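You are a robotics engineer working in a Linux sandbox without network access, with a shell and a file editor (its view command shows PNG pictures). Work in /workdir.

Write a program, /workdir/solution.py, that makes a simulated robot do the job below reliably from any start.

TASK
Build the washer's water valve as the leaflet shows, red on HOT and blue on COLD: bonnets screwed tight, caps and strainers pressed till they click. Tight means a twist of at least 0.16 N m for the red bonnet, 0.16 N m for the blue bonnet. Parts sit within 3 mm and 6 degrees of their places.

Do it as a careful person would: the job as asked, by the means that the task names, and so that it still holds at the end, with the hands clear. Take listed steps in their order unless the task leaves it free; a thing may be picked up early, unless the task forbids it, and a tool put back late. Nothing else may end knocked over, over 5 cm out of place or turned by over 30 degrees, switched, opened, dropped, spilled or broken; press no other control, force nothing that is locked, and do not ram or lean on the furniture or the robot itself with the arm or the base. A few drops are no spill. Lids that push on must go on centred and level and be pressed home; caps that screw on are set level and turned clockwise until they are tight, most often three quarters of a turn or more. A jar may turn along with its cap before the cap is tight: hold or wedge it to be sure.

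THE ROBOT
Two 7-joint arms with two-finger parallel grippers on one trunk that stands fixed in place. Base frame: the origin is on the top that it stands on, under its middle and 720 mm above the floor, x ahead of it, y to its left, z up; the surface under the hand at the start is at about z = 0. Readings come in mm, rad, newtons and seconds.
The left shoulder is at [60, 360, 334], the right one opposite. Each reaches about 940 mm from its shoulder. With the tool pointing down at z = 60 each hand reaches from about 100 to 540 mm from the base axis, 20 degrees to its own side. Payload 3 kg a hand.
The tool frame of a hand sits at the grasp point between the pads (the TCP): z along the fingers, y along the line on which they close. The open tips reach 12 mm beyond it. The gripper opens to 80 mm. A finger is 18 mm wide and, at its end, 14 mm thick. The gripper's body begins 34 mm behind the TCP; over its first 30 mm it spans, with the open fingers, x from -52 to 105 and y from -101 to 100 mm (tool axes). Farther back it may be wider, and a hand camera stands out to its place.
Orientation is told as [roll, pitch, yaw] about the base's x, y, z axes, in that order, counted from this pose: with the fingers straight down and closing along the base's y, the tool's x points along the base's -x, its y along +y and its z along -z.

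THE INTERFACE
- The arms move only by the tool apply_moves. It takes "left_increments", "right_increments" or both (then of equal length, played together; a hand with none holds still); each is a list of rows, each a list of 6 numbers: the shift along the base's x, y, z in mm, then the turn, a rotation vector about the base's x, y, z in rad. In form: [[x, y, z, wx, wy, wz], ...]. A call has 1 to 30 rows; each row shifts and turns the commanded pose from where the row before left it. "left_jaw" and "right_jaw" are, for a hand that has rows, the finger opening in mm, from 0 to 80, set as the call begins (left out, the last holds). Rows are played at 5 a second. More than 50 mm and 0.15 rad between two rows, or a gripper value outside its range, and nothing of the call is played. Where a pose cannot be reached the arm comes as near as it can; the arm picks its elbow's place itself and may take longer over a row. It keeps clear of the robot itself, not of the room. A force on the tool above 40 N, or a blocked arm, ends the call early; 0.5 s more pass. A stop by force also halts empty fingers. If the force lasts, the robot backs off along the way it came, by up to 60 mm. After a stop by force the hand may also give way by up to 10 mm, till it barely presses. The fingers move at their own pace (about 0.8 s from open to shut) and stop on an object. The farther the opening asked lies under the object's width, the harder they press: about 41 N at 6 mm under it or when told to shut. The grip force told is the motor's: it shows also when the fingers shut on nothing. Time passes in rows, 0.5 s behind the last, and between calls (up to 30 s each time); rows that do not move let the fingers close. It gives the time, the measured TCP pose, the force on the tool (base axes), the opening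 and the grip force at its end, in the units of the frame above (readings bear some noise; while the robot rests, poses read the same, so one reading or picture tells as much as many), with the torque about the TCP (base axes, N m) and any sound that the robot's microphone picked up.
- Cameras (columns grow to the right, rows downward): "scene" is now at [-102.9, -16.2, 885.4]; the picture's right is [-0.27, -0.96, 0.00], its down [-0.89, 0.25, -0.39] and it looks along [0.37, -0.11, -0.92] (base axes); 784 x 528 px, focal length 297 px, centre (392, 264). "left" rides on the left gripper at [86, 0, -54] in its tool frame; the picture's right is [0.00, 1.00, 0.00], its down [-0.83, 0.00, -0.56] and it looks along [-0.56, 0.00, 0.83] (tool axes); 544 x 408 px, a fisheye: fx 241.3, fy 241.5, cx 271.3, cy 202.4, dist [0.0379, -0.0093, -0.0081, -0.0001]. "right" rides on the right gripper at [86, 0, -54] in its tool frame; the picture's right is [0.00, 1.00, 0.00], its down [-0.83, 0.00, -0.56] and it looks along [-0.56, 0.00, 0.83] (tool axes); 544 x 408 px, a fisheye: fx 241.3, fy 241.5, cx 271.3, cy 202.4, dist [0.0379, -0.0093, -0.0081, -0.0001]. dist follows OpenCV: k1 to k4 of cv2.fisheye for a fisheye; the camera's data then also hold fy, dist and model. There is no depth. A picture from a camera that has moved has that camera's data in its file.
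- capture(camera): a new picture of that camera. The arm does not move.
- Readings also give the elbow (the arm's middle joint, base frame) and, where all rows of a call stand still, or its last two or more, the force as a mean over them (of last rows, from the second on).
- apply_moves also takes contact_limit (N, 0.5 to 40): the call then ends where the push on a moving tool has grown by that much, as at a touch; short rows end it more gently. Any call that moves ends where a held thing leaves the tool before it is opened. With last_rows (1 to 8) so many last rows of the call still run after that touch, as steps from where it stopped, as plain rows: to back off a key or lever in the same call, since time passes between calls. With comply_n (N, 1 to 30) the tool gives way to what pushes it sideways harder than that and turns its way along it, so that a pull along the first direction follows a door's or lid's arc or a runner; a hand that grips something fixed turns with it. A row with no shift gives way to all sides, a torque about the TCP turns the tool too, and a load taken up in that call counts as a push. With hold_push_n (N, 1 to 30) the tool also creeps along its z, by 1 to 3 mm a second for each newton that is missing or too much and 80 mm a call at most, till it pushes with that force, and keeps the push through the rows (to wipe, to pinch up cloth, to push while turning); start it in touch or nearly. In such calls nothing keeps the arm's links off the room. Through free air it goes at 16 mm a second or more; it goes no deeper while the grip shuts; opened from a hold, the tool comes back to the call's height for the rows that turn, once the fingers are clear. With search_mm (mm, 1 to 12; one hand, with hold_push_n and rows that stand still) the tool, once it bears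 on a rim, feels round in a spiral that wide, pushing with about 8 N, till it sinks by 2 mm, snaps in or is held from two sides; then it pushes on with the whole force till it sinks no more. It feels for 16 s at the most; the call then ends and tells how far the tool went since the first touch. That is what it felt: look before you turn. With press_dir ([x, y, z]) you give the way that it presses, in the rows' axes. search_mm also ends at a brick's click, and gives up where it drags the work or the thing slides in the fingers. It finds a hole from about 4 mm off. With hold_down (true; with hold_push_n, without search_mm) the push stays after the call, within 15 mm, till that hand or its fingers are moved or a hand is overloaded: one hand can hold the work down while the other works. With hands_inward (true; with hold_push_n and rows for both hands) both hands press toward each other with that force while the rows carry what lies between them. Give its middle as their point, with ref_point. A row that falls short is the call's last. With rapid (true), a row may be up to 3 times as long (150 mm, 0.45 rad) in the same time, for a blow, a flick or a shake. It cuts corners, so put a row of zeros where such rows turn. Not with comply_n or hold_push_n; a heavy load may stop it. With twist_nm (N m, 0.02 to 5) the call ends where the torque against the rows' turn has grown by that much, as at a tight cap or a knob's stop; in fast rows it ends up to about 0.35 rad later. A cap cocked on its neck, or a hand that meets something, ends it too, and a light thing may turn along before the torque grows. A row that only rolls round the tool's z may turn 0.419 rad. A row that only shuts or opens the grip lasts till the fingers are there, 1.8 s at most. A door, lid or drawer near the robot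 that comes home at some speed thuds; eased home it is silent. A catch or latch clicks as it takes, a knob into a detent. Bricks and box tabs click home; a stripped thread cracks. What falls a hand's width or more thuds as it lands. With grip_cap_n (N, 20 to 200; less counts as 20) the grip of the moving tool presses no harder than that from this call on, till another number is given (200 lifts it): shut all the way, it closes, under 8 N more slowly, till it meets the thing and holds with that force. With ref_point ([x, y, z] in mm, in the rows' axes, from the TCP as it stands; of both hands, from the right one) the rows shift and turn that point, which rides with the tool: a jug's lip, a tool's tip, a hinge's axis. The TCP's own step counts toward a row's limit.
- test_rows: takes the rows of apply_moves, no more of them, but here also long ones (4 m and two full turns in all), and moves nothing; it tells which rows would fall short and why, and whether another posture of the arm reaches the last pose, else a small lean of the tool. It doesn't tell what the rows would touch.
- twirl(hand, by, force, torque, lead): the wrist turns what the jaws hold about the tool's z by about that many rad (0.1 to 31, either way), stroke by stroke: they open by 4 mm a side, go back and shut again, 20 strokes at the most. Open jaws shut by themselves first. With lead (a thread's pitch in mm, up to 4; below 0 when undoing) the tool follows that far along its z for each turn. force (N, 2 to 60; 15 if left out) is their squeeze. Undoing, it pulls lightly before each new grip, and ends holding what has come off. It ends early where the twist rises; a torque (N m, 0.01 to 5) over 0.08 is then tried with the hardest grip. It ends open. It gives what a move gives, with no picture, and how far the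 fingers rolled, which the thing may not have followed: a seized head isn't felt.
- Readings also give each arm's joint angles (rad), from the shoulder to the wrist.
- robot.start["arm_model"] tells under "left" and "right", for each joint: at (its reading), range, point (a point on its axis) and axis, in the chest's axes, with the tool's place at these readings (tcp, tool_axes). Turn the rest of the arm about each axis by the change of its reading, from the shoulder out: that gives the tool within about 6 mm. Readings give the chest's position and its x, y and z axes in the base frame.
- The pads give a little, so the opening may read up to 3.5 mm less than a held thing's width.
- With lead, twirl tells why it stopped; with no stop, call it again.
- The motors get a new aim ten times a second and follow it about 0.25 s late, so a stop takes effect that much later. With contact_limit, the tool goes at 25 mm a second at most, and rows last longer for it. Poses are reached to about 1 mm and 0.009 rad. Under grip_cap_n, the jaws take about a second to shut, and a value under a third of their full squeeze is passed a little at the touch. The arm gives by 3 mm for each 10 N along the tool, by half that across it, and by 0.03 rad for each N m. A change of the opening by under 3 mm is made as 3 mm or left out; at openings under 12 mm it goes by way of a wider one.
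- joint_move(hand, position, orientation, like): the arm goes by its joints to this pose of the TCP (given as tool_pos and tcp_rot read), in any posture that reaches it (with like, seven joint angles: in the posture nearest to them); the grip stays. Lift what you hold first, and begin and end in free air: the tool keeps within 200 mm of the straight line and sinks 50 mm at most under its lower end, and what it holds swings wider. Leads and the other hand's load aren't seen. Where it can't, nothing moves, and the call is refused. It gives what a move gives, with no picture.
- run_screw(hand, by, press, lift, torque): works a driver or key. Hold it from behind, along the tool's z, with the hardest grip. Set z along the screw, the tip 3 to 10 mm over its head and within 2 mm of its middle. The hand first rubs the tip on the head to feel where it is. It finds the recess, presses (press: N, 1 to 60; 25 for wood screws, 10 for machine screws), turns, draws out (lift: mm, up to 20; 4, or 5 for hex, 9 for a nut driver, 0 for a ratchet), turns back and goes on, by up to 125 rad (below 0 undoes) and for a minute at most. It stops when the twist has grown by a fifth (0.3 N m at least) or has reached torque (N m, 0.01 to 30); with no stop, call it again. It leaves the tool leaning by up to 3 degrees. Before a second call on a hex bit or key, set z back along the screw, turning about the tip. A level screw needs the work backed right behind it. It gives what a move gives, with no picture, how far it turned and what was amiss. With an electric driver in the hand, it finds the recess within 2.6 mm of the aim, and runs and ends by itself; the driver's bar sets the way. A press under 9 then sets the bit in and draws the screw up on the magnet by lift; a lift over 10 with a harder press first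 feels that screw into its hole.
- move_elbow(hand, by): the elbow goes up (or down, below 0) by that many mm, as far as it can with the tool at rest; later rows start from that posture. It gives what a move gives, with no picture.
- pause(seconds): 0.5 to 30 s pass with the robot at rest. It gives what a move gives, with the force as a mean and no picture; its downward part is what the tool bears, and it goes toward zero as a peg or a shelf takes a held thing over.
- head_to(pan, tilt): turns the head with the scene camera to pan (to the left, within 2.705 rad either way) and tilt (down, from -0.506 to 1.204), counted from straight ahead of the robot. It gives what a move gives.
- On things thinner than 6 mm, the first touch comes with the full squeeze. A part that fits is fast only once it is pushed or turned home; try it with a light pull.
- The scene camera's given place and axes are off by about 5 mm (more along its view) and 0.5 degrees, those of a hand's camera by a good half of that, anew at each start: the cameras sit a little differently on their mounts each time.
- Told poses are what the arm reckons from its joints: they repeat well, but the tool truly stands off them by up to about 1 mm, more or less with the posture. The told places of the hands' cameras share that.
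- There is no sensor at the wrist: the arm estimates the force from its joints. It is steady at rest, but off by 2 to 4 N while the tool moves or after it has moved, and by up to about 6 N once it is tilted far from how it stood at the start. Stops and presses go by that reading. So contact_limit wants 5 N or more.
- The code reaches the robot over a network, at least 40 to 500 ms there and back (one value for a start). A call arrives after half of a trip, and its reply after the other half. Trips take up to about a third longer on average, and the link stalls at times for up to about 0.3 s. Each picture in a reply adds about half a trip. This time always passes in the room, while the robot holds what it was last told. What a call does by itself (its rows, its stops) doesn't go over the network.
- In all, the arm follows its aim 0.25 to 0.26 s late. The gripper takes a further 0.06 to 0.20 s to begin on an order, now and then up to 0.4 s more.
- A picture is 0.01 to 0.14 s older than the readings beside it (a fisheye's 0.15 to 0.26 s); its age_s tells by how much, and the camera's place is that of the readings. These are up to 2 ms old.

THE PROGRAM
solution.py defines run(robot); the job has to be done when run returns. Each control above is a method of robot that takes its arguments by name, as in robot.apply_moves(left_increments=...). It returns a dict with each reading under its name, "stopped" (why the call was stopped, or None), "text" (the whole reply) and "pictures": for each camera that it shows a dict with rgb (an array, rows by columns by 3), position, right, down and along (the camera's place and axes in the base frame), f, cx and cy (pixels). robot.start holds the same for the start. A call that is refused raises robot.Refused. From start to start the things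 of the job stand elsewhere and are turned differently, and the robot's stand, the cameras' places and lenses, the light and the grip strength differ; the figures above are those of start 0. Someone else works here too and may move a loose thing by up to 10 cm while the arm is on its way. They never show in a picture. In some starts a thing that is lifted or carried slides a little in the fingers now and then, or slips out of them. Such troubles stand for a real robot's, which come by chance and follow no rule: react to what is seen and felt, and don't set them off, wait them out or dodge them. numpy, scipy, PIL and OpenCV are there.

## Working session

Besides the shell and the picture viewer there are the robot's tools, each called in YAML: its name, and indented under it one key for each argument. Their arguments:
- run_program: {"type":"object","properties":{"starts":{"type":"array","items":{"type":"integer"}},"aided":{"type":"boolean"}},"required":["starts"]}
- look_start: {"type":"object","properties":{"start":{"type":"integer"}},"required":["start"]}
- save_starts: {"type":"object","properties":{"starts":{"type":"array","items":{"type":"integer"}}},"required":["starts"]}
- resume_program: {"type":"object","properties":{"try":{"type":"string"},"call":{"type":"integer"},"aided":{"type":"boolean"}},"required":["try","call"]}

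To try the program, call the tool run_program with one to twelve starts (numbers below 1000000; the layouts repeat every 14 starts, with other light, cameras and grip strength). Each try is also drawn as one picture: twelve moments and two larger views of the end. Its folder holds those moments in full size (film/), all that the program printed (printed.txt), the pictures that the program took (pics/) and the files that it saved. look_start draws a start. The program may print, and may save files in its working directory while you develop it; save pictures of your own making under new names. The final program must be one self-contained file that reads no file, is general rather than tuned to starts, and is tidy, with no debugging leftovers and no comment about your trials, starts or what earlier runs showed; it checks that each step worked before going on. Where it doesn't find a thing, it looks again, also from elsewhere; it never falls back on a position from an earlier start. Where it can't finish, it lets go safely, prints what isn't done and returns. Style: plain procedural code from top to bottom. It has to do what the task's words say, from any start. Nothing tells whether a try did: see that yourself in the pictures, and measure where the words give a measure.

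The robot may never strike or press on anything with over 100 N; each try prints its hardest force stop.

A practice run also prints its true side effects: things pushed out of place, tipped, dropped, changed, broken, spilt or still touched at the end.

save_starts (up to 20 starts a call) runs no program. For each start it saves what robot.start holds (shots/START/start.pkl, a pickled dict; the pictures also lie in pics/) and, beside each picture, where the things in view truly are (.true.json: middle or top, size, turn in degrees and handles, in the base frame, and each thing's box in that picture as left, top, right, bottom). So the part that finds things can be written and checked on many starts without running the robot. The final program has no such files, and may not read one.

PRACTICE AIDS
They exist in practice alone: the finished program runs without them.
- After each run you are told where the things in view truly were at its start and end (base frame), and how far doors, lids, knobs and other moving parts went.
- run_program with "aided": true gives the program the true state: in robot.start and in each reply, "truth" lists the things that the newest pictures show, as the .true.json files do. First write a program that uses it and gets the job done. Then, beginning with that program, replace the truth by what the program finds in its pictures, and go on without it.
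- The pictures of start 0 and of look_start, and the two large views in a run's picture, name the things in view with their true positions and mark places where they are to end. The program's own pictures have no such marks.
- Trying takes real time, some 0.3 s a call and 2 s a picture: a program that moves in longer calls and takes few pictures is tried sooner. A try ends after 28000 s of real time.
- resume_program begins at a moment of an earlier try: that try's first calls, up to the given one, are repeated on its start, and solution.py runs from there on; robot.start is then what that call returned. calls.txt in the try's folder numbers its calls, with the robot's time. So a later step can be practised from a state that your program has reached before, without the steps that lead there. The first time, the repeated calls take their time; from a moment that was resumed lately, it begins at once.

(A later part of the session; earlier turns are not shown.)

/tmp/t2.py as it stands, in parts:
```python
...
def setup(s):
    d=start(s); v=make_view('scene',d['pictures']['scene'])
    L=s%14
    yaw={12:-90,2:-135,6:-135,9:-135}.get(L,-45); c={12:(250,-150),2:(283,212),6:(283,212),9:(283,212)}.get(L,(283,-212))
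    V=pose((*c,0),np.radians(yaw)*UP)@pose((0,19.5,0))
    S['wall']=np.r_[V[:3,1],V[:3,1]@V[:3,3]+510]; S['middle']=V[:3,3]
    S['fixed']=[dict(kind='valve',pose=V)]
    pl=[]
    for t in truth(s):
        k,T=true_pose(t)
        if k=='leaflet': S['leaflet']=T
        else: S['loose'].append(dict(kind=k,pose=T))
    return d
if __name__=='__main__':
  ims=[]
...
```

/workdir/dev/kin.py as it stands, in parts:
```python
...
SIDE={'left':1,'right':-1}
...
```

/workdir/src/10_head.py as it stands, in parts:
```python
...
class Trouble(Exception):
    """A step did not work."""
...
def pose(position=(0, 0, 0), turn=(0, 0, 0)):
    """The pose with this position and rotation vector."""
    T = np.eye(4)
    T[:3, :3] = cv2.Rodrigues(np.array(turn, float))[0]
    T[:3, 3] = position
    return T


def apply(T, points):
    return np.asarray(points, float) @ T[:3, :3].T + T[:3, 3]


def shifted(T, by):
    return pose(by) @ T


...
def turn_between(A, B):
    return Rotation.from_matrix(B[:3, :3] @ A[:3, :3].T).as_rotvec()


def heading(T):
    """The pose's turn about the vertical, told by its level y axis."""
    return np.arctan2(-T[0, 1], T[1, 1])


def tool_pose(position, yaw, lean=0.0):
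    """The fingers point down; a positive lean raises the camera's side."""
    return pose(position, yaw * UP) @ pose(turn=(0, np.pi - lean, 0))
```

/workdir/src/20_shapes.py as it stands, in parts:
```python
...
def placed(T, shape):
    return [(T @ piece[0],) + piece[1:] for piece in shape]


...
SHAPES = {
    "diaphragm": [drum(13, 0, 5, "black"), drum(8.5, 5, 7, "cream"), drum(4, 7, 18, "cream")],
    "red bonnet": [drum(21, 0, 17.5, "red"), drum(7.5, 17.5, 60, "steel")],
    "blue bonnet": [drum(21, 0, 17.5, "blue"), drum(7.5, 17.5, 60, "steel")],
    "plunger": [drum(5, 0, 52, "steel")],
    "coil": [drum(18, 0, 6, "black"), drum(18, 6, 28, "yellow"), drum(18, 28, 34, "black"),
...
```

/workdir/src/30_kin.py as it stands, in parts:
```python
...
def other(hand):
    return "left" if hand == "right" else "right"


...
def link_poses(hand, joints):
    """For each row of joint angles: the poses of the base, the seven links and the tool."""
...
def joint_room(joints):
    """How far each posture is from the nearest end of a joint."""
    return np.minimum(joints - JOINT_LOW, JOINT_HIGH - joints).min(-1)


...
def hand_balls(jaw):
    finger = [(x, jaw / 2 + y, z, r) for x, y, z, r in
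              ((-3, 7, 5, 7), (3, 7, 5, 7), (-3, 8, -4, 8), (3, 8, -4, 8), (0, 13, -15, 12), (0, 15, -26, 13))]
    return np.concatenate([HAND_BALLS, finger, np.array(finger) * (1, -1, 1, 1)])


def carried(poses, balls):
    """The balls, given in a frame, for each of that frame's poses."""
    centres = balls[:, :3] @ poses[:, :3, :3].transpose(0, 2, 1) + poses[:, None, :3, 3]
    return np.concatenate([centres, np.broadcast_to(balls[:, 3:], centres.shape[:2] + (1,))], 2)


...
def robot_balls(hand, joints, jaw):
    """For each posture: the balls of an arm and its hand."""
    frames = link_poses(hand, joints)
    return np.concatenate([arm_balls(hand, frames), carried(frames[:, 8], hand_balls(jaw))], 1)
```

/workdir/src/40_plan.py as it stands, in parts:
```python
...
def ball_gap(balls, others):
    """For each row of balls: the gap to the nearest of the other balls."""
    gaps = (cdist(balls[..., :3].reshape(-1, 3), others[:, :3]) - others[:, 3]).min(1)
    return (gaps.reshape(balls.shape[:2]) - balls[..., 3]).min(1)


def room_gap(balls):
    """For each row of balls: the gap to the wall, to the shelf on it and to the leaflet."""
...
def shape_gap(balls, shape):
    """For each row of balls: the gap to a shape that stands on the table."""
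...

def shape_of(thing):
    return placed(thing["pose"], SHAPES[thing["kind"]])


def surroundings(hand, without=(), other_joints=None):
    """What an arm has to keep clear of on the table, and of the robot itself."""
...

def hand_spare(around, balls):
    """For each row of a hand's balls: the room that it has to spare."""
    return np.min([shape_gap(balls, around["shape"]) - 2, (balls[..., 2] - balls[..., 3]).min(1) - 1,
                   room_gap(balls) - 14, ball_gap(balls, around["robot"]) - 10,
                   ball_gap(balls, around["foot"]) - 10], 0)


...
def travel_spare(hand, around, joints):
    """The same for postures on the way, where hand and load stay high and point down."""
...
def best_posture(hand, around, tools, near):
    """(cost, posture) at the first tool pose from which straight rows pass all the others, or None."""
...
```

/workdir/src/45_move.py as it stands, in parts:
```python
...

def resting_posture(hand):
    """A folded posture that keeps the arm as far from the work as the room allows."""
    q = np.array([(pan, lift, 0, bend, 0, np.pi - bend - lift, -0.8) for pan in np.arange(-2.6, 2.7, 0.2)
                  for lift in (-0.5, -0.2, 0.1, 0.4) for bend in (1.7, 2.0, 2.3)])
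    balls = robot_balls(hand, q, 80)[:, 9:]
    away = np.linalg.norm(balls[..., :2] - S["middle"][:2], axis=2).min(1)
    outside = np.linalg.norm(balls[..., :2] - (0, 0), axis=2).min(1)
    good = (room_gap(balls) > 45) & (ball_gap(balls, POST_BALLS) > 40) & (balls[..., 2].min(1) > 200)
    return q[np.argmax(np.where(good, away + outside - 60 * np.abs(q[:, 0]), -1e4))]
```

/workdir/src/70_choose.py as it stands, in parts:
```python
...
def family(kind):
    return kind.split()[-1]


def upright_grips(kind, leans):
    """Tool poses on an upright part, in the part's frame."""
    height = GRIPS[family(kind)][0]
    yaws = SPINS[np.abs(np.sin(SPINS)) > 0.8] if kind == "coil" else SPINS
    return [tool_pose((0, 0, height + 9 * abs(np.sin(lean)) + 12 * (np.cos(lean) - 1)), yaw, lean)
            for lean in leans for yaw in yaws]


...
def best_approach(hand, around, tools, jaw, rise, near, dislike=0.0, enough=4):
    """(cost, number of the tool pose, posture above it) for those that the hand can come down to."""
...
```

View /workdir/a.png

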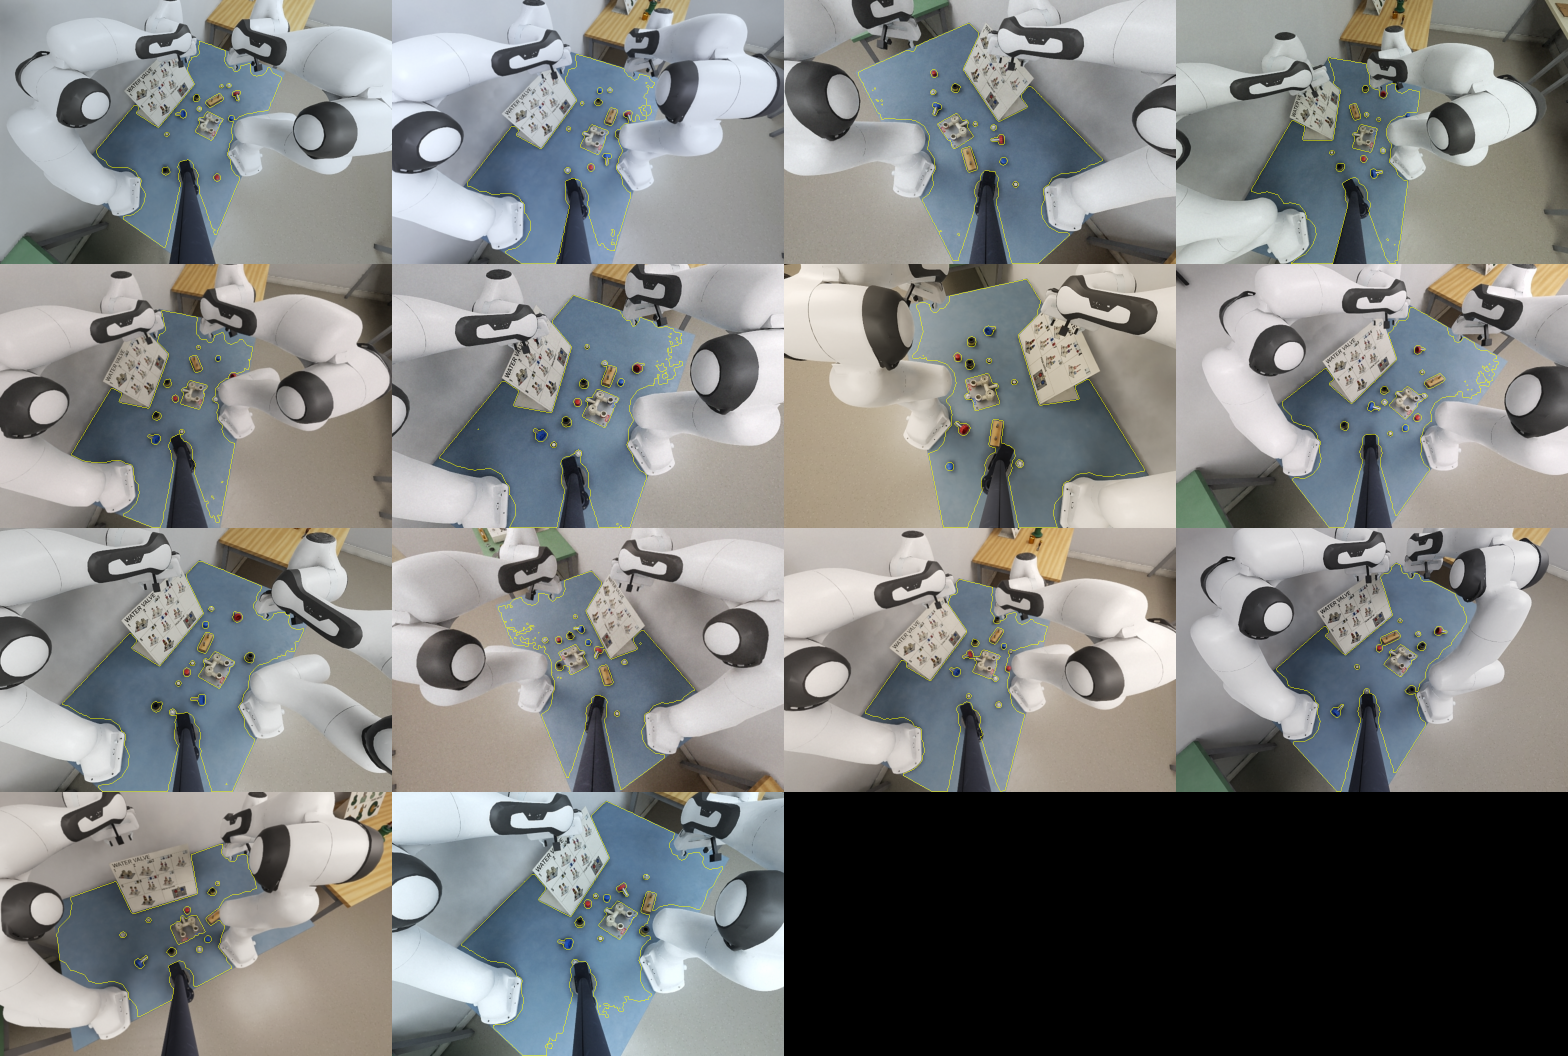

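```bash
cd /workdir; python3 - <<'E'
s=open('/workdir/src/45_move.py').read()
a=s.index('def resting_posture')
s=s[:a]+'''def resting_posture(hand):
    """A folded posture, swung away from the work as far as the room allows."""
    x, y = S["middle"][:2] - (60, 360 * SIDE[hand])
    best = []
    for lift, bend in ((-0.7, 2.5), (-0.4, 2.5), (-0.4, 2.2), (-0.1, 2.3)):
        pans = -SIDE[hand] * np.arctan2(y, x) - np.arange(0, 2.4, 0.1)
        q = np.array([(pan, lift, 0, bend, 0, np.pi - bend - lift, -0.8) for pan in pans])
        balls = robot_balls(hand, q, 80)[:, 9:]
        away = np.linalg.norm(balls[..., :2] - S["middle"][:2], axis=2).min(1)
        spare = np.minimum.accumulate(np.minimum(room_gap(balls) - 45, 100 * joint_room(q) - 20))
        best += list(zip(away + 10 * pans + 50 * np.minimum(spare, 0), q))
    return max(best, key=lambda b: b[0])[1]


'''
open('/workdir/src/45_move.py','w').write(s)
E
python3 /tmp/t2.py
```

```text
0 rest [ 1.17 -0.1   2.3 ] [-1.7 -0.1  2.3]
  way left 2 0.0 [ 19.27 -11.56]  way right 2 0.0 [26. 26.]
    diaphragm 291,64:LR0.45; plunger 439,-285:LR; coil 68,116:L; diaphragm 557,-402:R; plunger 457,-338:LR; coil 504,-195:LR; red bonnet 462,-476:R; red cap -51,-156:LR0.25; strainer 409,-188:LR; blue bonnet 395,-80:L; blue cap 282,-372:LR0.25; strainer 542,-455:R 2.7
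1 rest [ 1.17 -0.1   2.3 ] [-1.7 -0.1  2.3]
  way left 2 0.0 [-11.76 -11.56]  way right 2 0.0 [26. 26.]
    diaphragm 400,-85:LR0.25; plunger 368,-361:LR; coil 245,-372:L0.25; diaphragm 565,-236:LR; plunger 409,-399:L0.25R; coil 533,-346:L0.45R; red bonnet 371,-489:R; red cap 114,-128:LR0.25; strainer 145,0:L; blue bonnet 150,-244:!!!!!!!; blue cap 625,-398:R; strainer 602,-468:R 2.0
2 rest [-1.7 -0.1  2.3] [ 1.17 -0.1   2.3 ]
  way left 2 0.0 [26. 26.]  way right 3 0.1 [-24.71 -11.56]
    diaphragm 334,119:L0.45R; plunger 158,123:L0.45R; coil 541,282:LR0.25; diaphragm 58,-131:L0.25R0.25; coil 199,386:R0.45; red bonnet 264,-39:R; red cap 623,438:L; strainer 485,401:LR0.45; blue bonnet 402,349:LR; blue cap 155,-58:L0.45R0.25; strainer 328,18:R 3.0
3 rest [ 1.17 -0.1   2.3 ] [-1.7 -0.1  2.3]
  way left 2 0.0 [-20.85 -11.56]  way right 2 0.0 [26. 26.]
    diaphragm 295,10:L; plunger 462,-249:LR; coil 184,6:L; diaphragm 350,-365:LR; plunger 517,-260:LR; coil 635,-422:R; red bonnet 508,-501:R; red cap 155,-138:LR0.45; strainer 141,-265:L0.25; blue bonnet 70,-147:LR0.45; blue cap 269,-552:R; strainer 422,-311:LR 2.0
4 rest [ 1.17 -0.1   2.3 ] [-1.7 -0.1  2.3]
  way left 2 0.0 [  5.53 -11.56]  way right 2 0.0 [26. 26.]
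    diaphragm 100,-44:!!!!!!!; plunger 450,-331:LR; coil 253,46:L; diaphragm 603,-425:R; plunger 505,-339:L0.25R; coil 426,-98:LR0.25; red bonnet 261,-492:R; red cap 302,-98:L; strainer 179,-316:L0.25; blue bonnet 118,94:L; blue cap 442,-496:R; strainer 230,-369:L0.25 2.8
5 rest [ 1.17 -0.1   2.3 ] [-1.7 -0.1  2.3]
  way left 3 0.1 [-20.28 -11.56]  way right 2 0.1 [26. 26.]
    diaphragm 169,48:LR0.45; plunger 409,-302:LR; coil 253,-36:L; diaphragm 665,-274:R; plunger 452,-338:LR; coil 427,-176:LR; red bonnet 420,-471:R; red cap 333,-115:LR0.45; strainer 95,-45:!!!!!!!; blue bonnet 214,84:LR0.25; blue cap 373,-363:LR; strainer 514,-326:L0.25R 2.3
6 rest [-1.7 -0.1  2.3] [ 1.17 -0.1   2.3 ]
  way left 2 0.0 [26. 26.]  way right 3 0.1 [-20.78 -11.56]
    diaphragm 451,266:LR; plunger 146,74:L0.45R; coil 510,402:L; diaphragm 395,98:L0.25R; plunger 93,58:R0.25; coil 380,341:LR; red bonnet 66,190:R0.25; red cap 390,418:LR0.45; strainer 218,262:L0.25R; blue bonnet 607,354:L; blue cap -93,175:LR; strainer 50,-75:R0.45 2.4
7 rest [ 1.17 -0.1   2.3 ] [-1.7 -0.1  2.3]
  way left 2 0.0 [  2.37 -11.56]  way right 2 0.0 [26. 26.]
    diaphragm 96,-107:LR0.25; plunger 395,-381:L0.25R; coil 146,139:LR0.45; diaphragm 478,-342:L0.25R; plunger 420,-431:L0.45R; coil 355,-91:L; red bonnet 646,-329:R; red cap 176,-264:L0.25; strainer 274,-87:L; blue bonnet 250,-1:L; blue cap 120,-191:L; strainer 308,-323:LR 2.5
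8 rest [ 1.17 -0.1   2.3 ] [-1.7 -0.1  2.3]
  way left 2 0.0 [-33.62 -11.56]  way right 2 0.0 [26. 26.]
    diaphragm 243,-9:L; plunger 420,-183:LR; coil 151,112:L; diaphragm 337,-101:LR0.45; plunger 465,-216:LR; coil 299,-401:L0.25R; red bonnet 556,-423:R; red cap 290,-61:L; strainer 107,43:L0.45; blue bonnet 131,-109:L0.45; blue cap 558,-227:LR; strainer 668,-292:R 3.9
9 rest [-1.7 -0.1  2.3] [ 1.17 -0.1   2.3 ]
  way left 2 0.0 [26. 26.]  way right 2 0.0 [-31.04 -11.56]
    diaphragm 605,310:LR0.45; plunger 246,9:R; coil 201,283:R0.25; diaphragm 28,-114:L0.45R0.25; plunger 199,-20:R; coil 432,289:LR; red bonnet 379,76:R; red cap 379,353:LR; strainer 353,440:LR0.45; blue bonnet 500,223:LR; blue cap 415,159:LR; strainer 338,-99:R0.25 3.6
10 rest [ 1.17 -0.1   2.3 ] [-1.7 -0.1  2.3]
  way left 3 0.2 [-19.43 -11.56]  way right 2 0.2 [26. 26.]
    diaphragm 127,-35:L; plunger 428,-343:LR; coil 450,-206:LR; diaphragm 293,-398:L0.25R; plunger 461,-388:L0.25R; coil 568,-430:R; red bonnet 372,-151:LR0.45; red cap 190,-327:L0.25R0.25; strainer 13,-172:LR0.25; blue bonnet 283,-24:L; blue cap 346,-374:LR; strainer 161,-222:L 2.6
11 rest [ 1.17 -0.1   2.3 ] [-1.7 -0.1  2.3]
  way left 2 0.0 [ -9.02 -11.56]  way right 2 0.0 [26. 26.]
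    diaphragm 258,45:L; plunger 420,-151:LR; coil 350,-359:LR0.25; diaphragm 560,-262:LR; plunger 443,-202:LR; coil 89,-240:L0.25; red bonnet 447,-480:R; red cap 363,-99:LR0.45; strainer 106,0:!!!!!!!; blue bonnet 6,173:L0.25R0.25; strainer 440,-357:L0.25R 2.6
12 rest [-1.12 -0.1   2.3 ] [-0.41 -0.4   2.5 ]
  way left 4 0.4 [-10.87  26.  ]  way right 2 0.4 [26. 26.]
    diaphragm 395,37:LR; plunger 233,-312:L; coil 155,-15:LR; diaphragm 452,-470:R; plunger 246,-366:L0.25R0.25; coil 405,-403:L0.25R; red bonnet 263,-488:R; red cap 351,-199:LR; strainer 367,198:LR; blue bonnet 165,171:LR; blue cap 129,-226:L0.25R0.25; strainer 99,-157:LR0.25 2.7
13 rest [ 1.17 -0.1   2.3 ] [-1.7 -0.1  2.3]
  way left 4 0.1 [-22.87 -11.56]  way right 2 0.1 [26. 26.]
    diaphragm 192,-110:LR0.45; plunger 314,-373:LR0.25; coil 194,-324:L0.45; diaphragm 425,-129:LR0.25; plunger 363,-401:L0.25R; coil 286,-25:L; red bonnet 451,-266:LR; red cap 381,-81:L; strainer 97,22:!!!!!!!; blue bonnet 183,35:L; blue cap 400,-183:LR; strainer 493,-418:R 3.1
```

```bash
cd /workdir; python3 - <<'E'
s=open('/workdir/src/45_move.py').read()
a=s.index('def resting_posture')
s=s[:a]+'''def resting_posture(hand):
    """A folded posture, swung away from the work as far as the room allows."""
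    x, y = S["middle"][:2] - (60, 360 * SIDE[hand])
    best = []
    for lift, bend in ((-1.2, 2.8), (-0.9, 2.8), (-0.9, 2.6), (-0.6, 2.7), (-0.3, 2.6)):
        pans = -SIDE[hand] * np.arctan2(y, x) - np.arange(0, 2.4, 0.1)
        q = np.array([(pan, lift, 0, bend, 0, np.pi - bend - lift, -0.8) for pan in pans])
        balls = robot_balls(hand, q, 80)[:, 9:]
        away = np.linalg.norm(balls[..., :2] - S["middle"][:2], axis=2).min(1)
        spare = np.minimum(room_gap(balls) - 35, 100 * joint_room(q) - 20)
        passable = np.cumsum(room_gap(balls[:, 15:]) < 20) == 0
        best += list(zip(away + 10 * pans + 50 * np.minimum(spare, 0) + 1000 * passable, q))
    return max(best, key=lambda b: b[0])[1]


'''
open('/workdir/src/45_move.py','w').write(s)
E
cp /tmp/t2.py dev/t2.py; cat > /tmp/t3.py <<'E'
__name__='x'
exec(open('dev/t2.py').read())
for s in (0,12):
    d=setup(s); rest={h:resting_posture(h) for h in HANDS}; S['joints'].update(rest); print(rest,[link_poses(h,rest[h])[0,8,:3,3] for h in HANDS],[travel_spare(h,surroundings(h),rest[h][None]) for h in HANDS])
    V=S['fixed'][0]['pose']
    for kind,z,y,rise in [('diaphragm',44,0,32),('red bonnet',41,0,40),('plunger',62,0,55),('coil',58,0,72),('red cap',92,0,40),('strainer',29,-56,46)]:
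      for x in (-40,40):
        print(kind,x,end=': ')
        for h in HANDS:
            ar=surroundings(h)
            for lean in (0,.25,-.25,.45,-.45):
                tools=[V@pose((x,y,z))@g for g in upright_grips(kind,(lean,))]
                f=best_approach(h,ar,tools,GRIPS[family(kind)][2],rise,rest[h],enough=99)
                print(f'{h[0]}{lean}:{len(f)}',end=' ')
                if lean==0 and f: print(f[0][2],end=' ')
        print()
E
python3 /tmp/t3.py
```

```text
{'left': array([ 0.37, -0.9 ,  0.  ,  2.8 ,  0.  ,  1.24, -0.8 ]), 'right': array([-1.7 , -0.3 ,  0.  ,  2.6 ,  0.  ,  0.84, -0.8 ])} [array([322.77, 258.2 , 341.98]), array([   6.32, -771.26,  258.94])] [array([19.14]), array([26.])]
diaphragm -40: l0:24 [ 1.19  0.44  0.01  2.15 -0.01  0.56 -0.11] l0.25:24 l-0.25:24 l0.45:24 l-0.45:24 r0:24 [ 0.1   0.26  0.76  2.57  2.69 -0.42 -0.83] r0.25:22 r-0.25:22 r0.45:22 r-0.45:22 
diaphragm 40: l0:24 [ 1.16  0.6  -0.01  1.85  0.01  0.69 -0.17] l0.25:24 l-0.25:24 l0.45:23 l-0.45:24 r0:24 [-0.11  0.29  0.7   2.52  2.7  -0.44 -1.13] r0.25:23 r-0.25:24 r0.45:23 r-0.45:24 
red bonnet -40: l0:24 [ 1.18  0.38  0.01  2.15 -0.01  0.61 -0.11] l0.25:24 l-0.25:24 l0.45:24 l-0.45:24 r0:0 r0.25:19 r-0.25:19 r0.45:21 r-0.45:20 
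red bonnet 40: l0:24 [ 1.16  0.55 -0.01  1.85  0.01  0.74 -0.17] l0.25:24 l-0.25:24 l0.45:24 l-0.45:24 r0:0 r0.25:19 r-0.25:21 r0.45:21 r-0.45:23 
plunger -40: l0:24 [ 1.18  0.29  0.02  2.14 -0.01  0.71 -0.11] l0.25:24 l-0.25:24 l0.45:24 l-0.45:24 r0:0 r0.25:16 r-0.25:16 r0.45:19 r-0.45:19 
plunger 40: l0:24 [ 1.16  0.47 -0.01  1.84  0.01  0.82 -0.17] l0.25:24 l-0.25:24 l0.45:24 l-0.45:24 r0:6 [-1.55  1.5   1.75  2.91 -1.38  1.55 -3.35] r0.25:14 r-0.25:17 r0.45:19 r-0.45:20 
coil -40: l0:10 [ 1.16  0.3   0.03  2.15 -0.02  0.69 -0.89] l0.25:10 l-0.25:10 l0.45:10 l-0.45:10 r0:0 r0.25:9 r-0.25:8 r0.45:9 r-0.45:9 
coil 40: l0:10 [ 1.15  0.49  0.    1.85 -0.    0.81 -0.95] l0.25:10 l-0.25:10 l0.45:10 l-0.45:10 r0:0 r0.25:6 r-0.25:7 r0.45:9 r-0.45:9 
red cap -40: l0:24 [ 1.18  0.32  0.01  2.15 -0.01  0.68 -0.11] l0.25:24 l-0.25:24 l0.45:24 l-0.45:24 r0:0 r0.25:16 r-0.25:18 r0.45:19 r-0.45:20 
red cap 40: l0:24 [ 1.16  0.5  -0.01  1.85  0.01  0.79 -0.17] l0.25:24 l-0.25:24 l0.45:24 l-0.45:24 r0:0 r0.25:18 r-0.25:18 r0.45:20 r-0.45:21 
strainer -40: l0:24 [ 1.25  0.48  0.03  2.05 -0.02  0.61  0.25] l0.25:24 l-0.25:24 l0.45:19 l-0.45:19 r0:24 [-0.41  0.18  1.3   2.76  2.65 -0.38 -1.01] r0.25:8 r-0.25:8 r0.45:12 r-0.45:12 
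strainer 40: l0:24 [ 1.2   0.65  0.03  1.75 -0.02  0.75  0.19] l0.25:24 l-0.25:24 l0.45:19 l-0.45:19 r0:24 [-0.56  0.2   1.1   2.7   2.67 -0.39 -1.13] r0.25:10 r-0.25:11 r0.45:15 r-0.45:16 
{'left': array([-1.12, -0.3 ,  0.  ,  2.6 ,  0.  ,  0.84, -0.8 ]), 'right': array([-1.51, -0.3 ,  0.  ,  2.6 ,  0.  ,  0.84, -0.8 ])} [array([241.08, 733.13, 258.94]), array([  83.79, -774.07,  258.94])] [array([26.]), array([26.])]
diaphragm -40: l0:24 [ 0.81  0.34  0.32  2.34 -0.22  0.49  1.57] l0.25:24 l-0.25:24 l0.45:24 l-0.45:24 r0:24 [-0.95  0.59  1.52  2.85 -1.2   0.64 -3.29] r0.25:24 r-0.25:24 r0.45:24 r-0.45:24 
diaphragm 40: l0:24 [ 1.02  0.49  0.18  2.07 -0.15  0.6   1.57] l0.25:24 l-0.25:24 l0.45:22 l-0.45:22 r0:24 [-0.01  0.24  0.83  2.61  2.68 -0.4  -1.13] r0.25:19 r-0.25:20 r0.45:19 r-0.45:19 
red bonnet -40: l0:24 [ 0.71  0.28  0.42  2.35 -0.22  0.55  1.57] l0.25:24 l-0.25:24 l0.45:24 l-0.45:24 r0:24 [-0.33 -0.77  1.48  2.85  1.21  0.84  0.85] r0.25:23 r-0.25:23 r0.45:24 r-0.45:24 
red bonnet 40: l0:24 [ 0.99  0.43  0.22  2.08 -0.15  0.65  1.57] l0.25:24 l-0.25:24 l0.45:22 l-0.45:22 r0:0 r0.25:17 r-0.25:18 r0.45:18 r-0.45:18 
plunger -40: l0:24 [ 0.64  0.17  0.5   2.34 -0.14  0.65  1.51] l0.25:24 l-0.25:24 l0.45:24 l-0.45:24 r0:24 [-0.24 -0.98  1.31  2.85  1.14  1.08  0.61] r0.25:20 r-0.25:20 r0.45:21 r-0.45:21 
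plunger 40: l0:24 [ 0.91  0.35  0.31  2.07 -0.15  0.74  1.57] l0.25:24 l-0.25:24 l0.45:22 l-0.45:22 r0:0 r0.25:14 r-0.25:14 r0.45:17 r-0.45:18 
coil -40: l0:10 [ 0.48  0.22  0.66  2.34 -0.22  0.64  1.57] l0.25:10 l-0.25:10 l0.45:10 l-0.45:10 r0:10 [-0.24 -0.94  1.33  2.85  1.15  1.04  0.61] r0.25:8 r-0.25:9 r0.45:9 r-0.45:9 
coil 40: l0:10 [ 0.92  0.36  0.29  2.07 -0.15  0.73  1.57] l0.25:10 l-0.25:10 l0.45:10 l-0.45:10 r0:0 r0.25:5 r-0.25:7 r0.45:8 r-0.45:8 
red cap -40: l0:24 [ 0.53  0.23  0.61  2.34 -0.22  0.62  1.57] l0.25:24 l-0.25:24 l0.45:24 l-0.45:24 r0:24 [-0.25 -0.9   1.36  2.85  1.16  0.99  0.61] r0.25:22 r-0.25:22 r0.45:23 r-0.45:23 
red cap 40: l0:24 [ 0.94  0.38  0.27  2.07 -0.15  0.71  1.57] l0.25:24 l-0.25:24 l0.45:22 l-0.45:22 r0:0 r0.25:15 r-0.25:15 r0.45:17 r-0.45:17 
strainer -40: l0:24 [ 0.78  0.29  0.45  2.41 -0.28  0.48  1.45] l0.25:24 l-0.25:24 l0.45:23 l-0.45:24 r0:0 r0.25:23 r-0.25:22 r0.45:23 r-0.45:24 
strainer 40: l0:24 [ 1.16  0.43  0.14  2.14 -0.1   0.58  1.63] l0.25:24 l-0.25:24 l0.45:18 l-0.45:19 r0:24 [-0.26  0.18  1.25  2.75  2.67 -0.38 -1.19] r0.25:8 r-0.25:8 r0.45:11 r-0.45:12 
```

```bash
cd /workdir; cat > src/70_choose.py <<'E'
# ---------------------------------------------------------------- choosing grips and places

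GRIPS = {  # how high a part is held when it stands and when it lies, its width there, and the jaws' opening
    "diaphragm": (20.5, 14, 8, 30), "bonnet": (42, 43, 15, 36), "plunger": (53, 44, 10, 30),
    "coil": (32, 22, 36, 54), "cap": (22, 17, 26, 46), "strainer": (28.5, 23, 10, 32)}
SPINS = np.radians(np.arange(0, 360, 15))
LEANS = (0, 0.25, -0.25, 0.45, -0.45, 0.65, 0.8)
LIFT = 76.0


def tip_depth(lean):
    """How far the fingers' lowest corner lies under the tool's point."""
    return 12 * np.cos(lean) + 9 * abs(np.sin(lean))


def grips_on(thing, leans):
    """The tool poses in which the fingers hold a part across its axis."""
    T, (standing, lying, _, _) = thing["pose"], GRIPS[family(thing["kind"])]
    if is_upright(thing):
        yaws = SPINS[np.abs(np.sin(SPINS)) > 0.8] if thing["kind"] == "coil" else SPINS
        return [T @ tool_pose((0, 0, standing - 12 + tip_depth(lean)), yaw, lean) for lean in leans for yaw in yaws]
    x, y, z = apply(T, (0, 0, lying))
    return [tool_pose((x, y, max(z, tip_depth(lean) + 2.5)), heading(T) + yaw, lean)
            for lean in leans for yaw in (0, np.pi)]


def pinches_on(thing):
    """The tool poses in which the fingers pinch the top of a lying bonnet's ring."""
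    return [thing["pose"] @ pose((0, 0, 9), lean * UP) @ pose((-22, 0, 0), (0, np.pi / 2, 0)) @ pose(turn=yaw * UP)
            for lean in (0, 0.35, -0.35, 0.6, -0.6) for yaw in (np.pi / 2, -np.pi / 2)]


def best_approaches(hand, around, tools, jaw, rise, near, enough=3):
    """(cost, tool pose, posture above it) for some of the poses that the hand can come straight down to."""
    balls = carried(np.array(tools), hand_balls(jaw))
    spare = hand_spare(around, balls)
    for z in np.linspace(0, rise, 4)[1:]:
        if (spare > 0).any():
            spare[spare > 0] = np.minimum(spare[spare > 0], hand_spare(around, balls[spare > 0] + (0, 0, z, 0)))
    here = link_poses(hand, near)[0, 8]
    guess = np.array([0.1 * np.linalg.norm(turn_between(here, tool)) + 2 * np.arccos(min(-tool[2, 2], 1))
                      for tool in tools]) + 0.08 * np.maximum(8 - spare, 0)
    found = []
    for k in np.argsort(guess):
        if spare[k] > 0 and len(found) < enough:
            best = best_posture(hand, around, [shifted(tools[k], rise * UP), tools[k]], near)
            if best:
                found.append((guess[k] + best[0], tools[k], best[1]))
    return sorted(found, key=lambda f: f[0])


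def near_posture(hand):
    return S["joints"][hand] if S["working"] == hand else S["rest"][hand]


def picks(hand, thing, tools, ignore, enough=3):
    around = surroundings(hand, ignore)
    return best_approaches(hand, around, tools, GRIPS[family(thing["kind"])][3], LIFT, near_posture(hand), enough)


def righted(thing, tool):
    """How nearly upright a grip can set a lying part down: the tilt that is left."""
    lean, tilt = np.arcsin(tool[2, 0]), tilt_of(thing)
    facing = np.cos(heading(tool) - heading(thing["pose"])) > 0
    return max(tilt - (1.1 - lean if facing else lean + 0.8), 0.0)


def useful_picks(hand, thing, ignore, enough=3):
    """Picks that bring a part on: by the builder for fitting, or by either hand for standing it up."""
    if is_upright(thing):
        return picks(hand, thing, grips_on(thing, [0]), ignore, enough) if hand == S["builder"] else []
    tools = [tool for tool in grips_on(thing, (0.8, 0.7, -0.5, -0.4)) if righted(thing, tool) < 0.38]
    return picks(hand, thing, tools, ignore, enough)


def free_spots(thing):
    """Places on the table with room for a part, the best first."""
    grid = np.array([(x, y, 0.0) for x in range(-640, 641, 32) for y in range(-352, 353, 32)])
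    spots = apply(S["table"], grid)
    spots = spots[np.linalg.norm(spots - S["middle"], axis=1) < 420]
    balls = np.c_[spots + 15 * UP, np.full(len(spots), 30)][:, None]
    around = surroundings(S["builder"], [thing])
    gap = np.min([shape_gap(balls, around["shape"]), room_gap(balls) - 25, ball_gap(balls, around["robot"]) - 40], 0)
    cost = np.linalg.norm(spots - S["middle"], axis=1) + 0.3 * np.linalg.norm(spots - thing["pose"][:3, 3], axis=1) - 5 * gap
    return [spots[k] for k in np.argsort(cost) if gap[k] > 10]


def best_put(hand, thing, in_hand, tilt, near):
    """(tool pose, posture above it, the part's pose afterwards) to set a part down for its next step, or None."""
    kind, around = thing["kind"], surroundings(hand, [thing])
    settled = 0.0 if tilt < 0.4 else tilt
    for spot in free_spots(thing)[:90]:
        tools = [rest_pose(kind, spot, yaw, tilt) @ np.linalg.inv(in_hand) for yaw in SPINS]
        if not settled and kind != "coil":
            if not useful_picks(S["builder"], {"kind": kind, "pose": rest_pose(kind, spot, 0, 0)}, [thing], 1):
                continue
        for _, tool, posture in best_approaches(hand, around, tools, GRIPS[family(kind)][3], LIFT, near, 8 if settled else 3):
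            after = {"kind": kind, "pose": rest_pose(kind, spot, heading(tool @ in_hand), settled)}
            if any(useful_picks(h, after, [thing], 1) for h in {hand, S["builder"]}):
                return tool, posture, after["pose"]
    return None


def next_step(thing):
    """(hand, tool pose, posture above it, tilt at which to set the part down or None to fit it)."""
    hands = sorted(HANDS, key=lambda h: h != S["builder"])
    for hand in hands:
        for _, tool, posture in useful_picks(hand, thing, [thing]):
            if is_upright(thing):
                return hand, tool, posture, None
            tilt = righted(thing, tool)
            if best_put(hand, thing, np.linalg.inv(tool) @ thing["pose"], tilt, posture):
                return hand, tool, posture, tilt
    choices = [grips_on(thing, leans) for leans in (LEANS[:3], LEANS[3:])]
    if family(thing["kind"]) == "bonnet" and not is_upright(thing):
        choices.append(pinches_on(thing))
    for tools in choices:
        for hand in hands:
            for _, tool, posture in picks(hand, thing, tools, [thing]):
                if best_put(hand, thing, np.linalg.inv(tool) @ thing["pose"], tilt_of(thing), posture):
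                    return hand, tool, posture, tilt_of(thing)
    raise Trouble(f"no hand can get at the {thing['kind']}")


E
python3 - <<'E'
s=open('/workdir/src/20_shapes.py').read()
s+='''def family(kind):
    return kind.split()[-1]


def shape_of(thing):
    return placed(thing["pose"], SHAPES[thing["kind"]])


def tilt_of(thing):
    return np.arccos(np.clip(thing["pose"][2, 2], -1, 1))


def is_upright(thing):
    return tilt_of(thing) < 0.4


def middle_height(kind):
    return max(T[2, 3] + half[2] for T, half, _, _ in SHAPES[kind]) / 2


def middle_of(thing):
    return apply(thing["pose"], middle_height(thing["kind"]) * UP)


def rest_pose(kind, spot, yaw, tilt):
    """The pose of a thing that touches the table, tilted toward yaw, with its middle over the spot."""
    T = pose(spot, yaw * UP) @ pose(turn=(0, tilt, 0)) @ pose(-middle_height(kind) * UP)
    lowest = min(P[2, 3] - half[2] * abs(np.cos(tilt)) - half[0] * abs(np.sin(tilt))
                 for P, half, _, _ in placed(T, SHAPES[kind]))
    return shifted(T, -lowest * UP)


'''
open('/workdir/src/20_shapes.py','w').write(s)
s=open('/workdir/src/40_plan.py').read()
a=s.index('def shape_of'); b=s.index('def hand_spare')
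s=s[:a]+'''def surroundings(hand, without=()):
    """What an arm has to keep clear of, on the table and of the robot, once the other arm rests."""
    things = [t for t in S["fixed"] + S["loose"] if not any(t is w for w in without)]
    idle = S["rest"][other(hand)] if S["working"] == other(hand) else S["joints"][other(hand)]
    return {"shape": [piece for thing in things for piece in shape_of(thing)],
            "robot": np.concatenate([POST_BALLS, robot_balls(other(hand), idle, 80)[0]]),
            "foot": robot_balls(hand, S["joints"][hand], 80)[0, :6]}


'''+s[b:]
open('/workdir/src/40_plan.py','w').write(s)
s=open('/workdir/dev/t2.py').read()
s=s[:s.index("if __name__")]
s=s.replace("    return d","""    S['table']=V@pose((0,87,0))
    S['rest']={h:resting_posture(h) for h in HANDS}; S['joints'].update(S['rest']); S['working']=None
    S['builder']='left' if c[1]<0 else 'right'
    if not any(t['kind']=='holder' for t in S['loose']):
        a,b=[t['pose'][:3,3] for t in S['loose'] if t['kind']=='plunger'] if sum(t['kind']=='plunger' for t in S['loose'])==2 else (np.array([158,123,6.]),np.array([158-49,123-27,6.]))
        S['loose'].append(dict(kind='holder',pose=pose((a+b)/2*(1,1,0),np.arctan2(*(a-b)[1::-1])*UP)))
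    return d""")
open('/workdir/dev/t2.py','w').write(s)
E
cat > dev/t4.py <<'E'
exec(open('dev/t2.py').read())
ORDER=['diaphragm','diaphragm','red bonnet','blue bonnet','plunger','plunger','coil','coil','red cap','blue cap','strainer','strainer']
for s in map(int,sys.argv[1:]):
    setup(s); t0=time.time(); out=[]
    for kind in ORDER:
        c=[t for t in S['loose'] if t['kind']==kind]
        if not c: out.append('?'); continue
        t=c[0]; o=kind[:7]+':'
        for n in range(5):
            t1=time.time()
            try: hand,tool,q,tilt=next_step(t)
            except Trouble as e: o+='!!!!!!!'; break
            o+=f"{hand[0].upper()}{np.degrees(np.arcsin(tool[2,0])):.0f}"+('p' if abs(tool[2,1])>.1 else '')
            if tilt is None: break
            tool2,q2,P=best_put(hand,t,np.linalg.inv(tool)@t['pose'],tilt,q)
            o+=f">{np.degrees(np.arcsin(tool2[2,0])):.0f}({P[0,3]:.0f},{P[1,3]:.0f})[{time.time()-t1:.0f}s] "; t['pose']=P
        S['loose']=[x for x in S['loose'] if x is not t]; out.append(o)
    print(s,'; '.join(out),round(time.time()-t0),flush=True)
E
export OMP_NUM_THREADS=1; timeout 550 python3 dev/t4.py 0 1 2 3 4 5 6 > /tmp/o1 2>&1 & timeout 550 python3 dev/t4.py 7 8 9 10 11 12 13 > /tmp/o2 2>&1; wait; cat /tmp/o1 /tmp/o2
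```

```text
0 diaphra:L-0; diaphra:R-0>-0(358,-363)[1s] L-0; red bon:!!!!!!!; blue bo:!!!!!!!; plunger:L-0; plunger:L-0; coil:L-0; coil:L-0; red cap:L-0; blue ca:L-0; straine:L-0; straine:R-0>-0(426,-159)[1s] L-0 396
7 diaphra:L-0; diaphra:L-14>-14(449,-272)[1s] L-0; red bon:!!!!!!!; blue bo:!!!!!!!; plunger:L-14>-14(449,-272)[1s] L-0; plunger:R-0>-0(449,-272)[1s] L-0; coil:L-0; coil:L-0; red cap:L-14>-14(155,-114)[0s] L-0; blue ca:L-0; straine:L-0; straine:L-0 417
```

```bash
cd /workdir; cat > /tmp/t5.py <<'E'
exec(open('dev/t2.py').read())
setup(0)
t=[t for t in S['loose'] if t['kind']=='red bonnet'][0]
print(t['pose'],tilt_of(t)); print(rest_pose('red bonnet',(433,-474,0),np.radians(176),np.radians(107)))
for h in HANDS:
  ar=surroundings(h,[t])
  for tool in grips_on(t,(0.8,.7,-.5,-.4)):
    b=carried(tool[None],hand_balls(36))
    print(h,tool[:3,3],round(np.arcsin(tool[2,0]),2),round(righted(t,tool),2),hand_spare(ar,b),shape_gap(b,ar['shape']),(b[...,2]-b[...,3]).min(),best_posture(h,ar,[shifted(tool,LIFT*UP),tool],S['rest'][h]))
E
python3 /tmp/t5.py
```

```text
[[   0.29   -0.07   -0.95  461.62]
 [  -0.02   -1.      0.07 -476.  ]
 [  -0.96    0.     -0.29   24.77]
 [   0.      0.      0.      1.  ]] 1.8675022996339325
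[[   0.29   -0.07   -0.95  461.62]
 [  -0.02   -1.      0.07 -476.  ]
 [  -0.96    0.     -0.29   25.2 ]
 [   0.      0.      0.      1.  ]]
left [ 420.6  -473.13   17.32] -0.8 0.0 [-26.55] [-5.71] -25.5462071976272 None
left [ 420.6  -473.13   17.32] -0.8 1.87 [-26.55] [40.] -25.5462071976272 None
left [ 420.6  -473.13   17.48] -0.7 0.07 [-15.01] [-8.59] -14.009872681535848 None
left [ 420.6  -473.13   17.48] -0.7 1.77 [-15.01] [40.] -14.009872681535848 None
left [ 420.6  -473.13   17.35] 0.5 1.27 [3.52] [40.] 4.519631164857829 None
left [ 420.6  -473.13   17.35] 0.5 0.57 [3.52] [22.18] 4.519631164857829 None
left [ 420.6  -473.13   17.06] 0.4 1.17 [3.28] [38.49] 4.283937011872098 None
left [ 420.6  -473.13   17.06] 0.4 0.67 [3.28] [23.85] 4.283937011872098 None
right [ 420.6  -473.13   17.32] -0.8 0.0 [-26.55] [-5.71] -25.5462071976272 (np.float64(1.7781302635330956), array([-0.45,  0.41,  0.21,  2.22, -0.2 ,  1.33, -3.17]))
right [ 420.6  -473.13   17.32] -0.8 1.87 [-26.55] [40.] -25.5462071976272 None
right [ 420.6  -473.13   17.48] -0.7 0.07 [-15.01] [-8.59] -14.009872681535848 (np.float64(1.7203771468710138), array([-0.5 ,  0.35,  0.24,  2.29, -0.21,  1.21, -3.17]))
right [ 420.6  -473.13   17.48] -0.7 1.77 [-15.01] [40.] -14.009872681535848 (np.float64(4.901969790069254), array([-1.9 , -0.4 ,  1.78,  2.81,  2.54,  0.58, -2.39]))
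right [ 420.6  -473.13   17.35] 0.5 1.27 [3.52] [40.] 4.519631164857829 (np.float64(3.341508979725618), array([-1.79,  0.48,  1.13,  2.66, -2.45,  0.17, -1.43]))
right [ 420.6  -473.13   17.35] 0.5 0.57 [3.52] [22.18] 4.519631164857829 (np.float64(1.5077921684547526), array([-0.55,  0.24,  0.27,  2.45, -0.19,  0.97, -0.05]))
right [ 420.6  -473.13   17.06] 0.4 1.17 [3.28] [38.49] 4.283937011872098 (np.float64(2.692266991002862), array([-1.47,  0.32,  0.86,  2.61, -2.32,  0.02, -1.43]))
right [ 420.6  -473.13   17.06] 0.4 0.67 [3.28] [23.85] 4.283937011872098 (np.float64(1.4567158892611562), array([-0.65,  0.19,  0.36,  2.52, -0.2 ,  0.85, -0.05]))
```

```bash
cd /workdir; sed -i 's/pose(turn=(0, np.pi - lean, 0))/pose(turn=(0, np.pi + lean, 0))/' src/10_head.py; sed -i 's/(1.1 - lean if facing else lean + 0.8)/(lean + 0.8 if facing else 1.1 - lean)/' src/70_choose.py
export OMP_NUM_THREADS=1; timeout 300 python3 dev/t4.py 0 1 2 3 4 5 6 > /tmp/o1 2>&1 & timeout 300 python3 dev/t4.py 7 8 9 10 11 12 13 > /tmp/o2 2>&1; wait; cat /tmp/o1 /tmp/o2
```

```text
0 diaphra:L-0; diaphra:R-0>-0(358,-363)[1s] L-0; red bon:R-23>63(358,-363)[0s] L-0; blue bo:L14>14(351,-119)[0s] L-23>63(358,-91)[0s] L-0; plunger:L-0; plunger:L-0; coil:L-0; coil:L-0; red cap:L-0; blue ca:L-0; straine:L-0; straine:R-0>-0(426,-159)[1s] L-0 4
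1 diaphra:L-0; diaphra:L-0; red bon:R-23>63(426,-295)[1s] L-0; blue bo:L0p>0(361,-54)[0s] L40>-46(336,-69)[0s] L-0; plunger:L-0; plunger:L-14>-14(426,-295)[1s] L-0; coil:L-14>-14(426,-159)[1s] L-0; coil:R-0>-0(426,-159)[0s] L-0; red cap:L-0; blue ca:R-0>-0(426,-159)[0s] L-0; straine:L-0; straine:R-0>-0(426,-159)[0s] L-0 4
2 diaphra:R-0; diaphra:R-14>-14(404,137)[1s] R-0; red bon:R40>-46(223,46)[0s] R-0; blue bo:R-23>63(404,318)[0s] R-0; plunger:R-0; ?; coil:R-14>-14(449,182)[0s] R-0; coil:R-26>-26(381,340)[1s] R-0; red cap:L-0>-0(426,295)[0s] R-0; blue ca:R14>14(223,46)[0s] R-0; straine:L-0>-0(404,318)[0s] R-0; straine:R-0 4
3 diaphra:L-0; diaphra:L-0; red bon:R-23>63(358,-363)[0s] L-0; blue bo:L-23>63(268,-46)[0s] L-0; plunger:L-0; plunger:L-0; coil:L-0; coil:R-0>-0(336,-386)[0s] L-0; red cap:L-0; blue ca:R-0>-0(358,-363)[0s] L-0; straine:L-14>-14(155,-114)[0s] L-0; straine:L-0 2
4 diaphra:L46>46(177,-91)[0s] L-0; diaphra:R-0>-0(449,-227)[1s] L-0; red bon:R40>-46(336,-386)[0s] L-0; blue bo:R-23>63(200,-69)[0s] L-0; plunger:L-0; plunger:L-14>-14(449,-227)[1s] L-0; coil:L-0; coil:L-0; red cap:L-0; blue ca:R-0>-0(426,-159)[1s] L-0; straine:L-14>-14(426,-159)[0s] L-0; straine:L-14>-14(426,-159)[1s] L-0 5
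5 diaphra:L-0; diaphra:R-0>-0(517,-205)[1s] L-0; red bon:R-23>63(494,-227)[2s] L-0; blue bo:L-0>-0(126,-114)[0s] L-23>63(155,-114)[0s] L-0; plunger:L-0; plunger:L-0; coil:L-0; coil:L-0; red cap:L-0; blue ca:L-0; straine:L46>46(177,-91)[0s] L-0; straine:L-14>-14(426,-159)[0s] L-0 5
6 diaphra:R-0; diaphra:R-0; red bon:R-26>-26(134,145)[0s] R-23>63(336,69)[0s] R-0; blue bo:L-23>63(426,159)[0s] R-0; plunger:R-0; plunger:R14>14(336,69)[0s] R-0; coil:L-0>-0(426,159)[0s] R-0; coil:R-0; red cap:L-0>-0(381,340)[1s] R-0; blue ca:R-0; straine:R-0; straine:R-26>-26(336,69)[0s] R-0 3
7 diaphra:L-0; diaphra:L-14>-14(449,-272)[1s] L-0; red bon:R-23>63(449,-227)[1s] L-0; blue bo:L40>-46(177,-91)[0s] L-0; plunger:L-14>-14(449,-272)[1s] L-0; plunger:R-0>-0(449,-272)[1s] L-0; coil:L-0; coil:L-0; red cap:L-14>-14(155,-114)[0s] L-0; blue ca:L-0; straine:L-0; straine:L-0 4
8 diaphra:L-0; diaphra:L-0; red bon:R-23>63(404,-318)[0s] L-0; blue bo:L37>37(162,-142)[0s] L-23>63(155,-114)[0s] L-0; plunger:L-0; plunger:L-0; coil:L-0; coil:L-14>-14(381,-340)[0s] L-0; red cap:L-0; blue ca:L-0; straine:L-26>-26(200,-69)[1s] L-0; straine:R-0>-0(404,-318)[1s] L-0 4
9 diaphra:L-0>-0(177,91)[1s] R-0; diaphra:R-14>-14(177,91)[1s] R-0; red bon:R-23>63(313,91)[1s] R-0; blue bo:L-23>63(494,227)[0s] R-0; plunger:R-0; plunger:R-0; coil:R-14>-14(155,114)[0s] R-0; coil:R-0; red cap:R-0; blue ca:R-0; straine:L-0>-0(381,340)[1s] R-0; straine:R-14>-14(177,91)[0s] R-0 6
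10 diaphra:L-0; diaphra:L-14>-14(268,-363)[1s] L-0; red bon:L-23>63(358,-91)[0s] L-0; blue bo:L-0>-0(307,-69)[0s] L40>-46(336,-69)[0s] L-0; plunger:L-0; plunger:L-14>-14(404,-137)[1s] L-0; coil:L-0; coil:R-0>-0(426,-159)[0s] L-0; red cap:L-14>-14(426,-159)[1s] L-0; blue ca:L-0; straine:L-0; straine:L-0 5
11 diaphra:L-0; diaphra:L-0; red bon:R-23>63(517,-295)[1s] L-0; blue bo:R14>14(200,-40)[0s] L40>-46(200,-69)[0s] L-0; plunger:L-0; plunger:L-0; coil:L-0; coil:L-14>-14(155,-114)[0s] L-0; red cap:L-0; ?; straine:L46>46(177,-91)[0s] L-0; straine:L-14>-14(404,-318)[0s] L-0 3
12 diaphra:L-0; diaphra:R-0>-0(324,-310)[1s] L-0; red bon:R46>-46(324,-310)[0s] L-0; blue bo:L40>-46(260,10)[0s] L-0; plunger:L14>14(324,-310)[0s] L-0; plunger:L14>14(324,-310)[0s] L-0; coil:L-0; coil:L-14>-14(324,-310)[0s] L-0; red cap:L-0; blue ca:L-0; straine:L-0; straine:L-0 3
13 diaphra:L-0; diaphra:L-0; red bon:L-23>63(426,-295)[0s] L-0; blue bo:L-23>63(200,-69)[0s] L-0; plunger:L-0; plunger:L-14>-14(404,-318)[1s] L-0; coil:L-26>-26(404,-318)[0s] L-0; coil:L-0; red cap:L-0; blue ca:L-0; straine:L46>46(177,-91)[0s] L-0; straine:R-0>-0(404,-318)[1s] L-0 4
```

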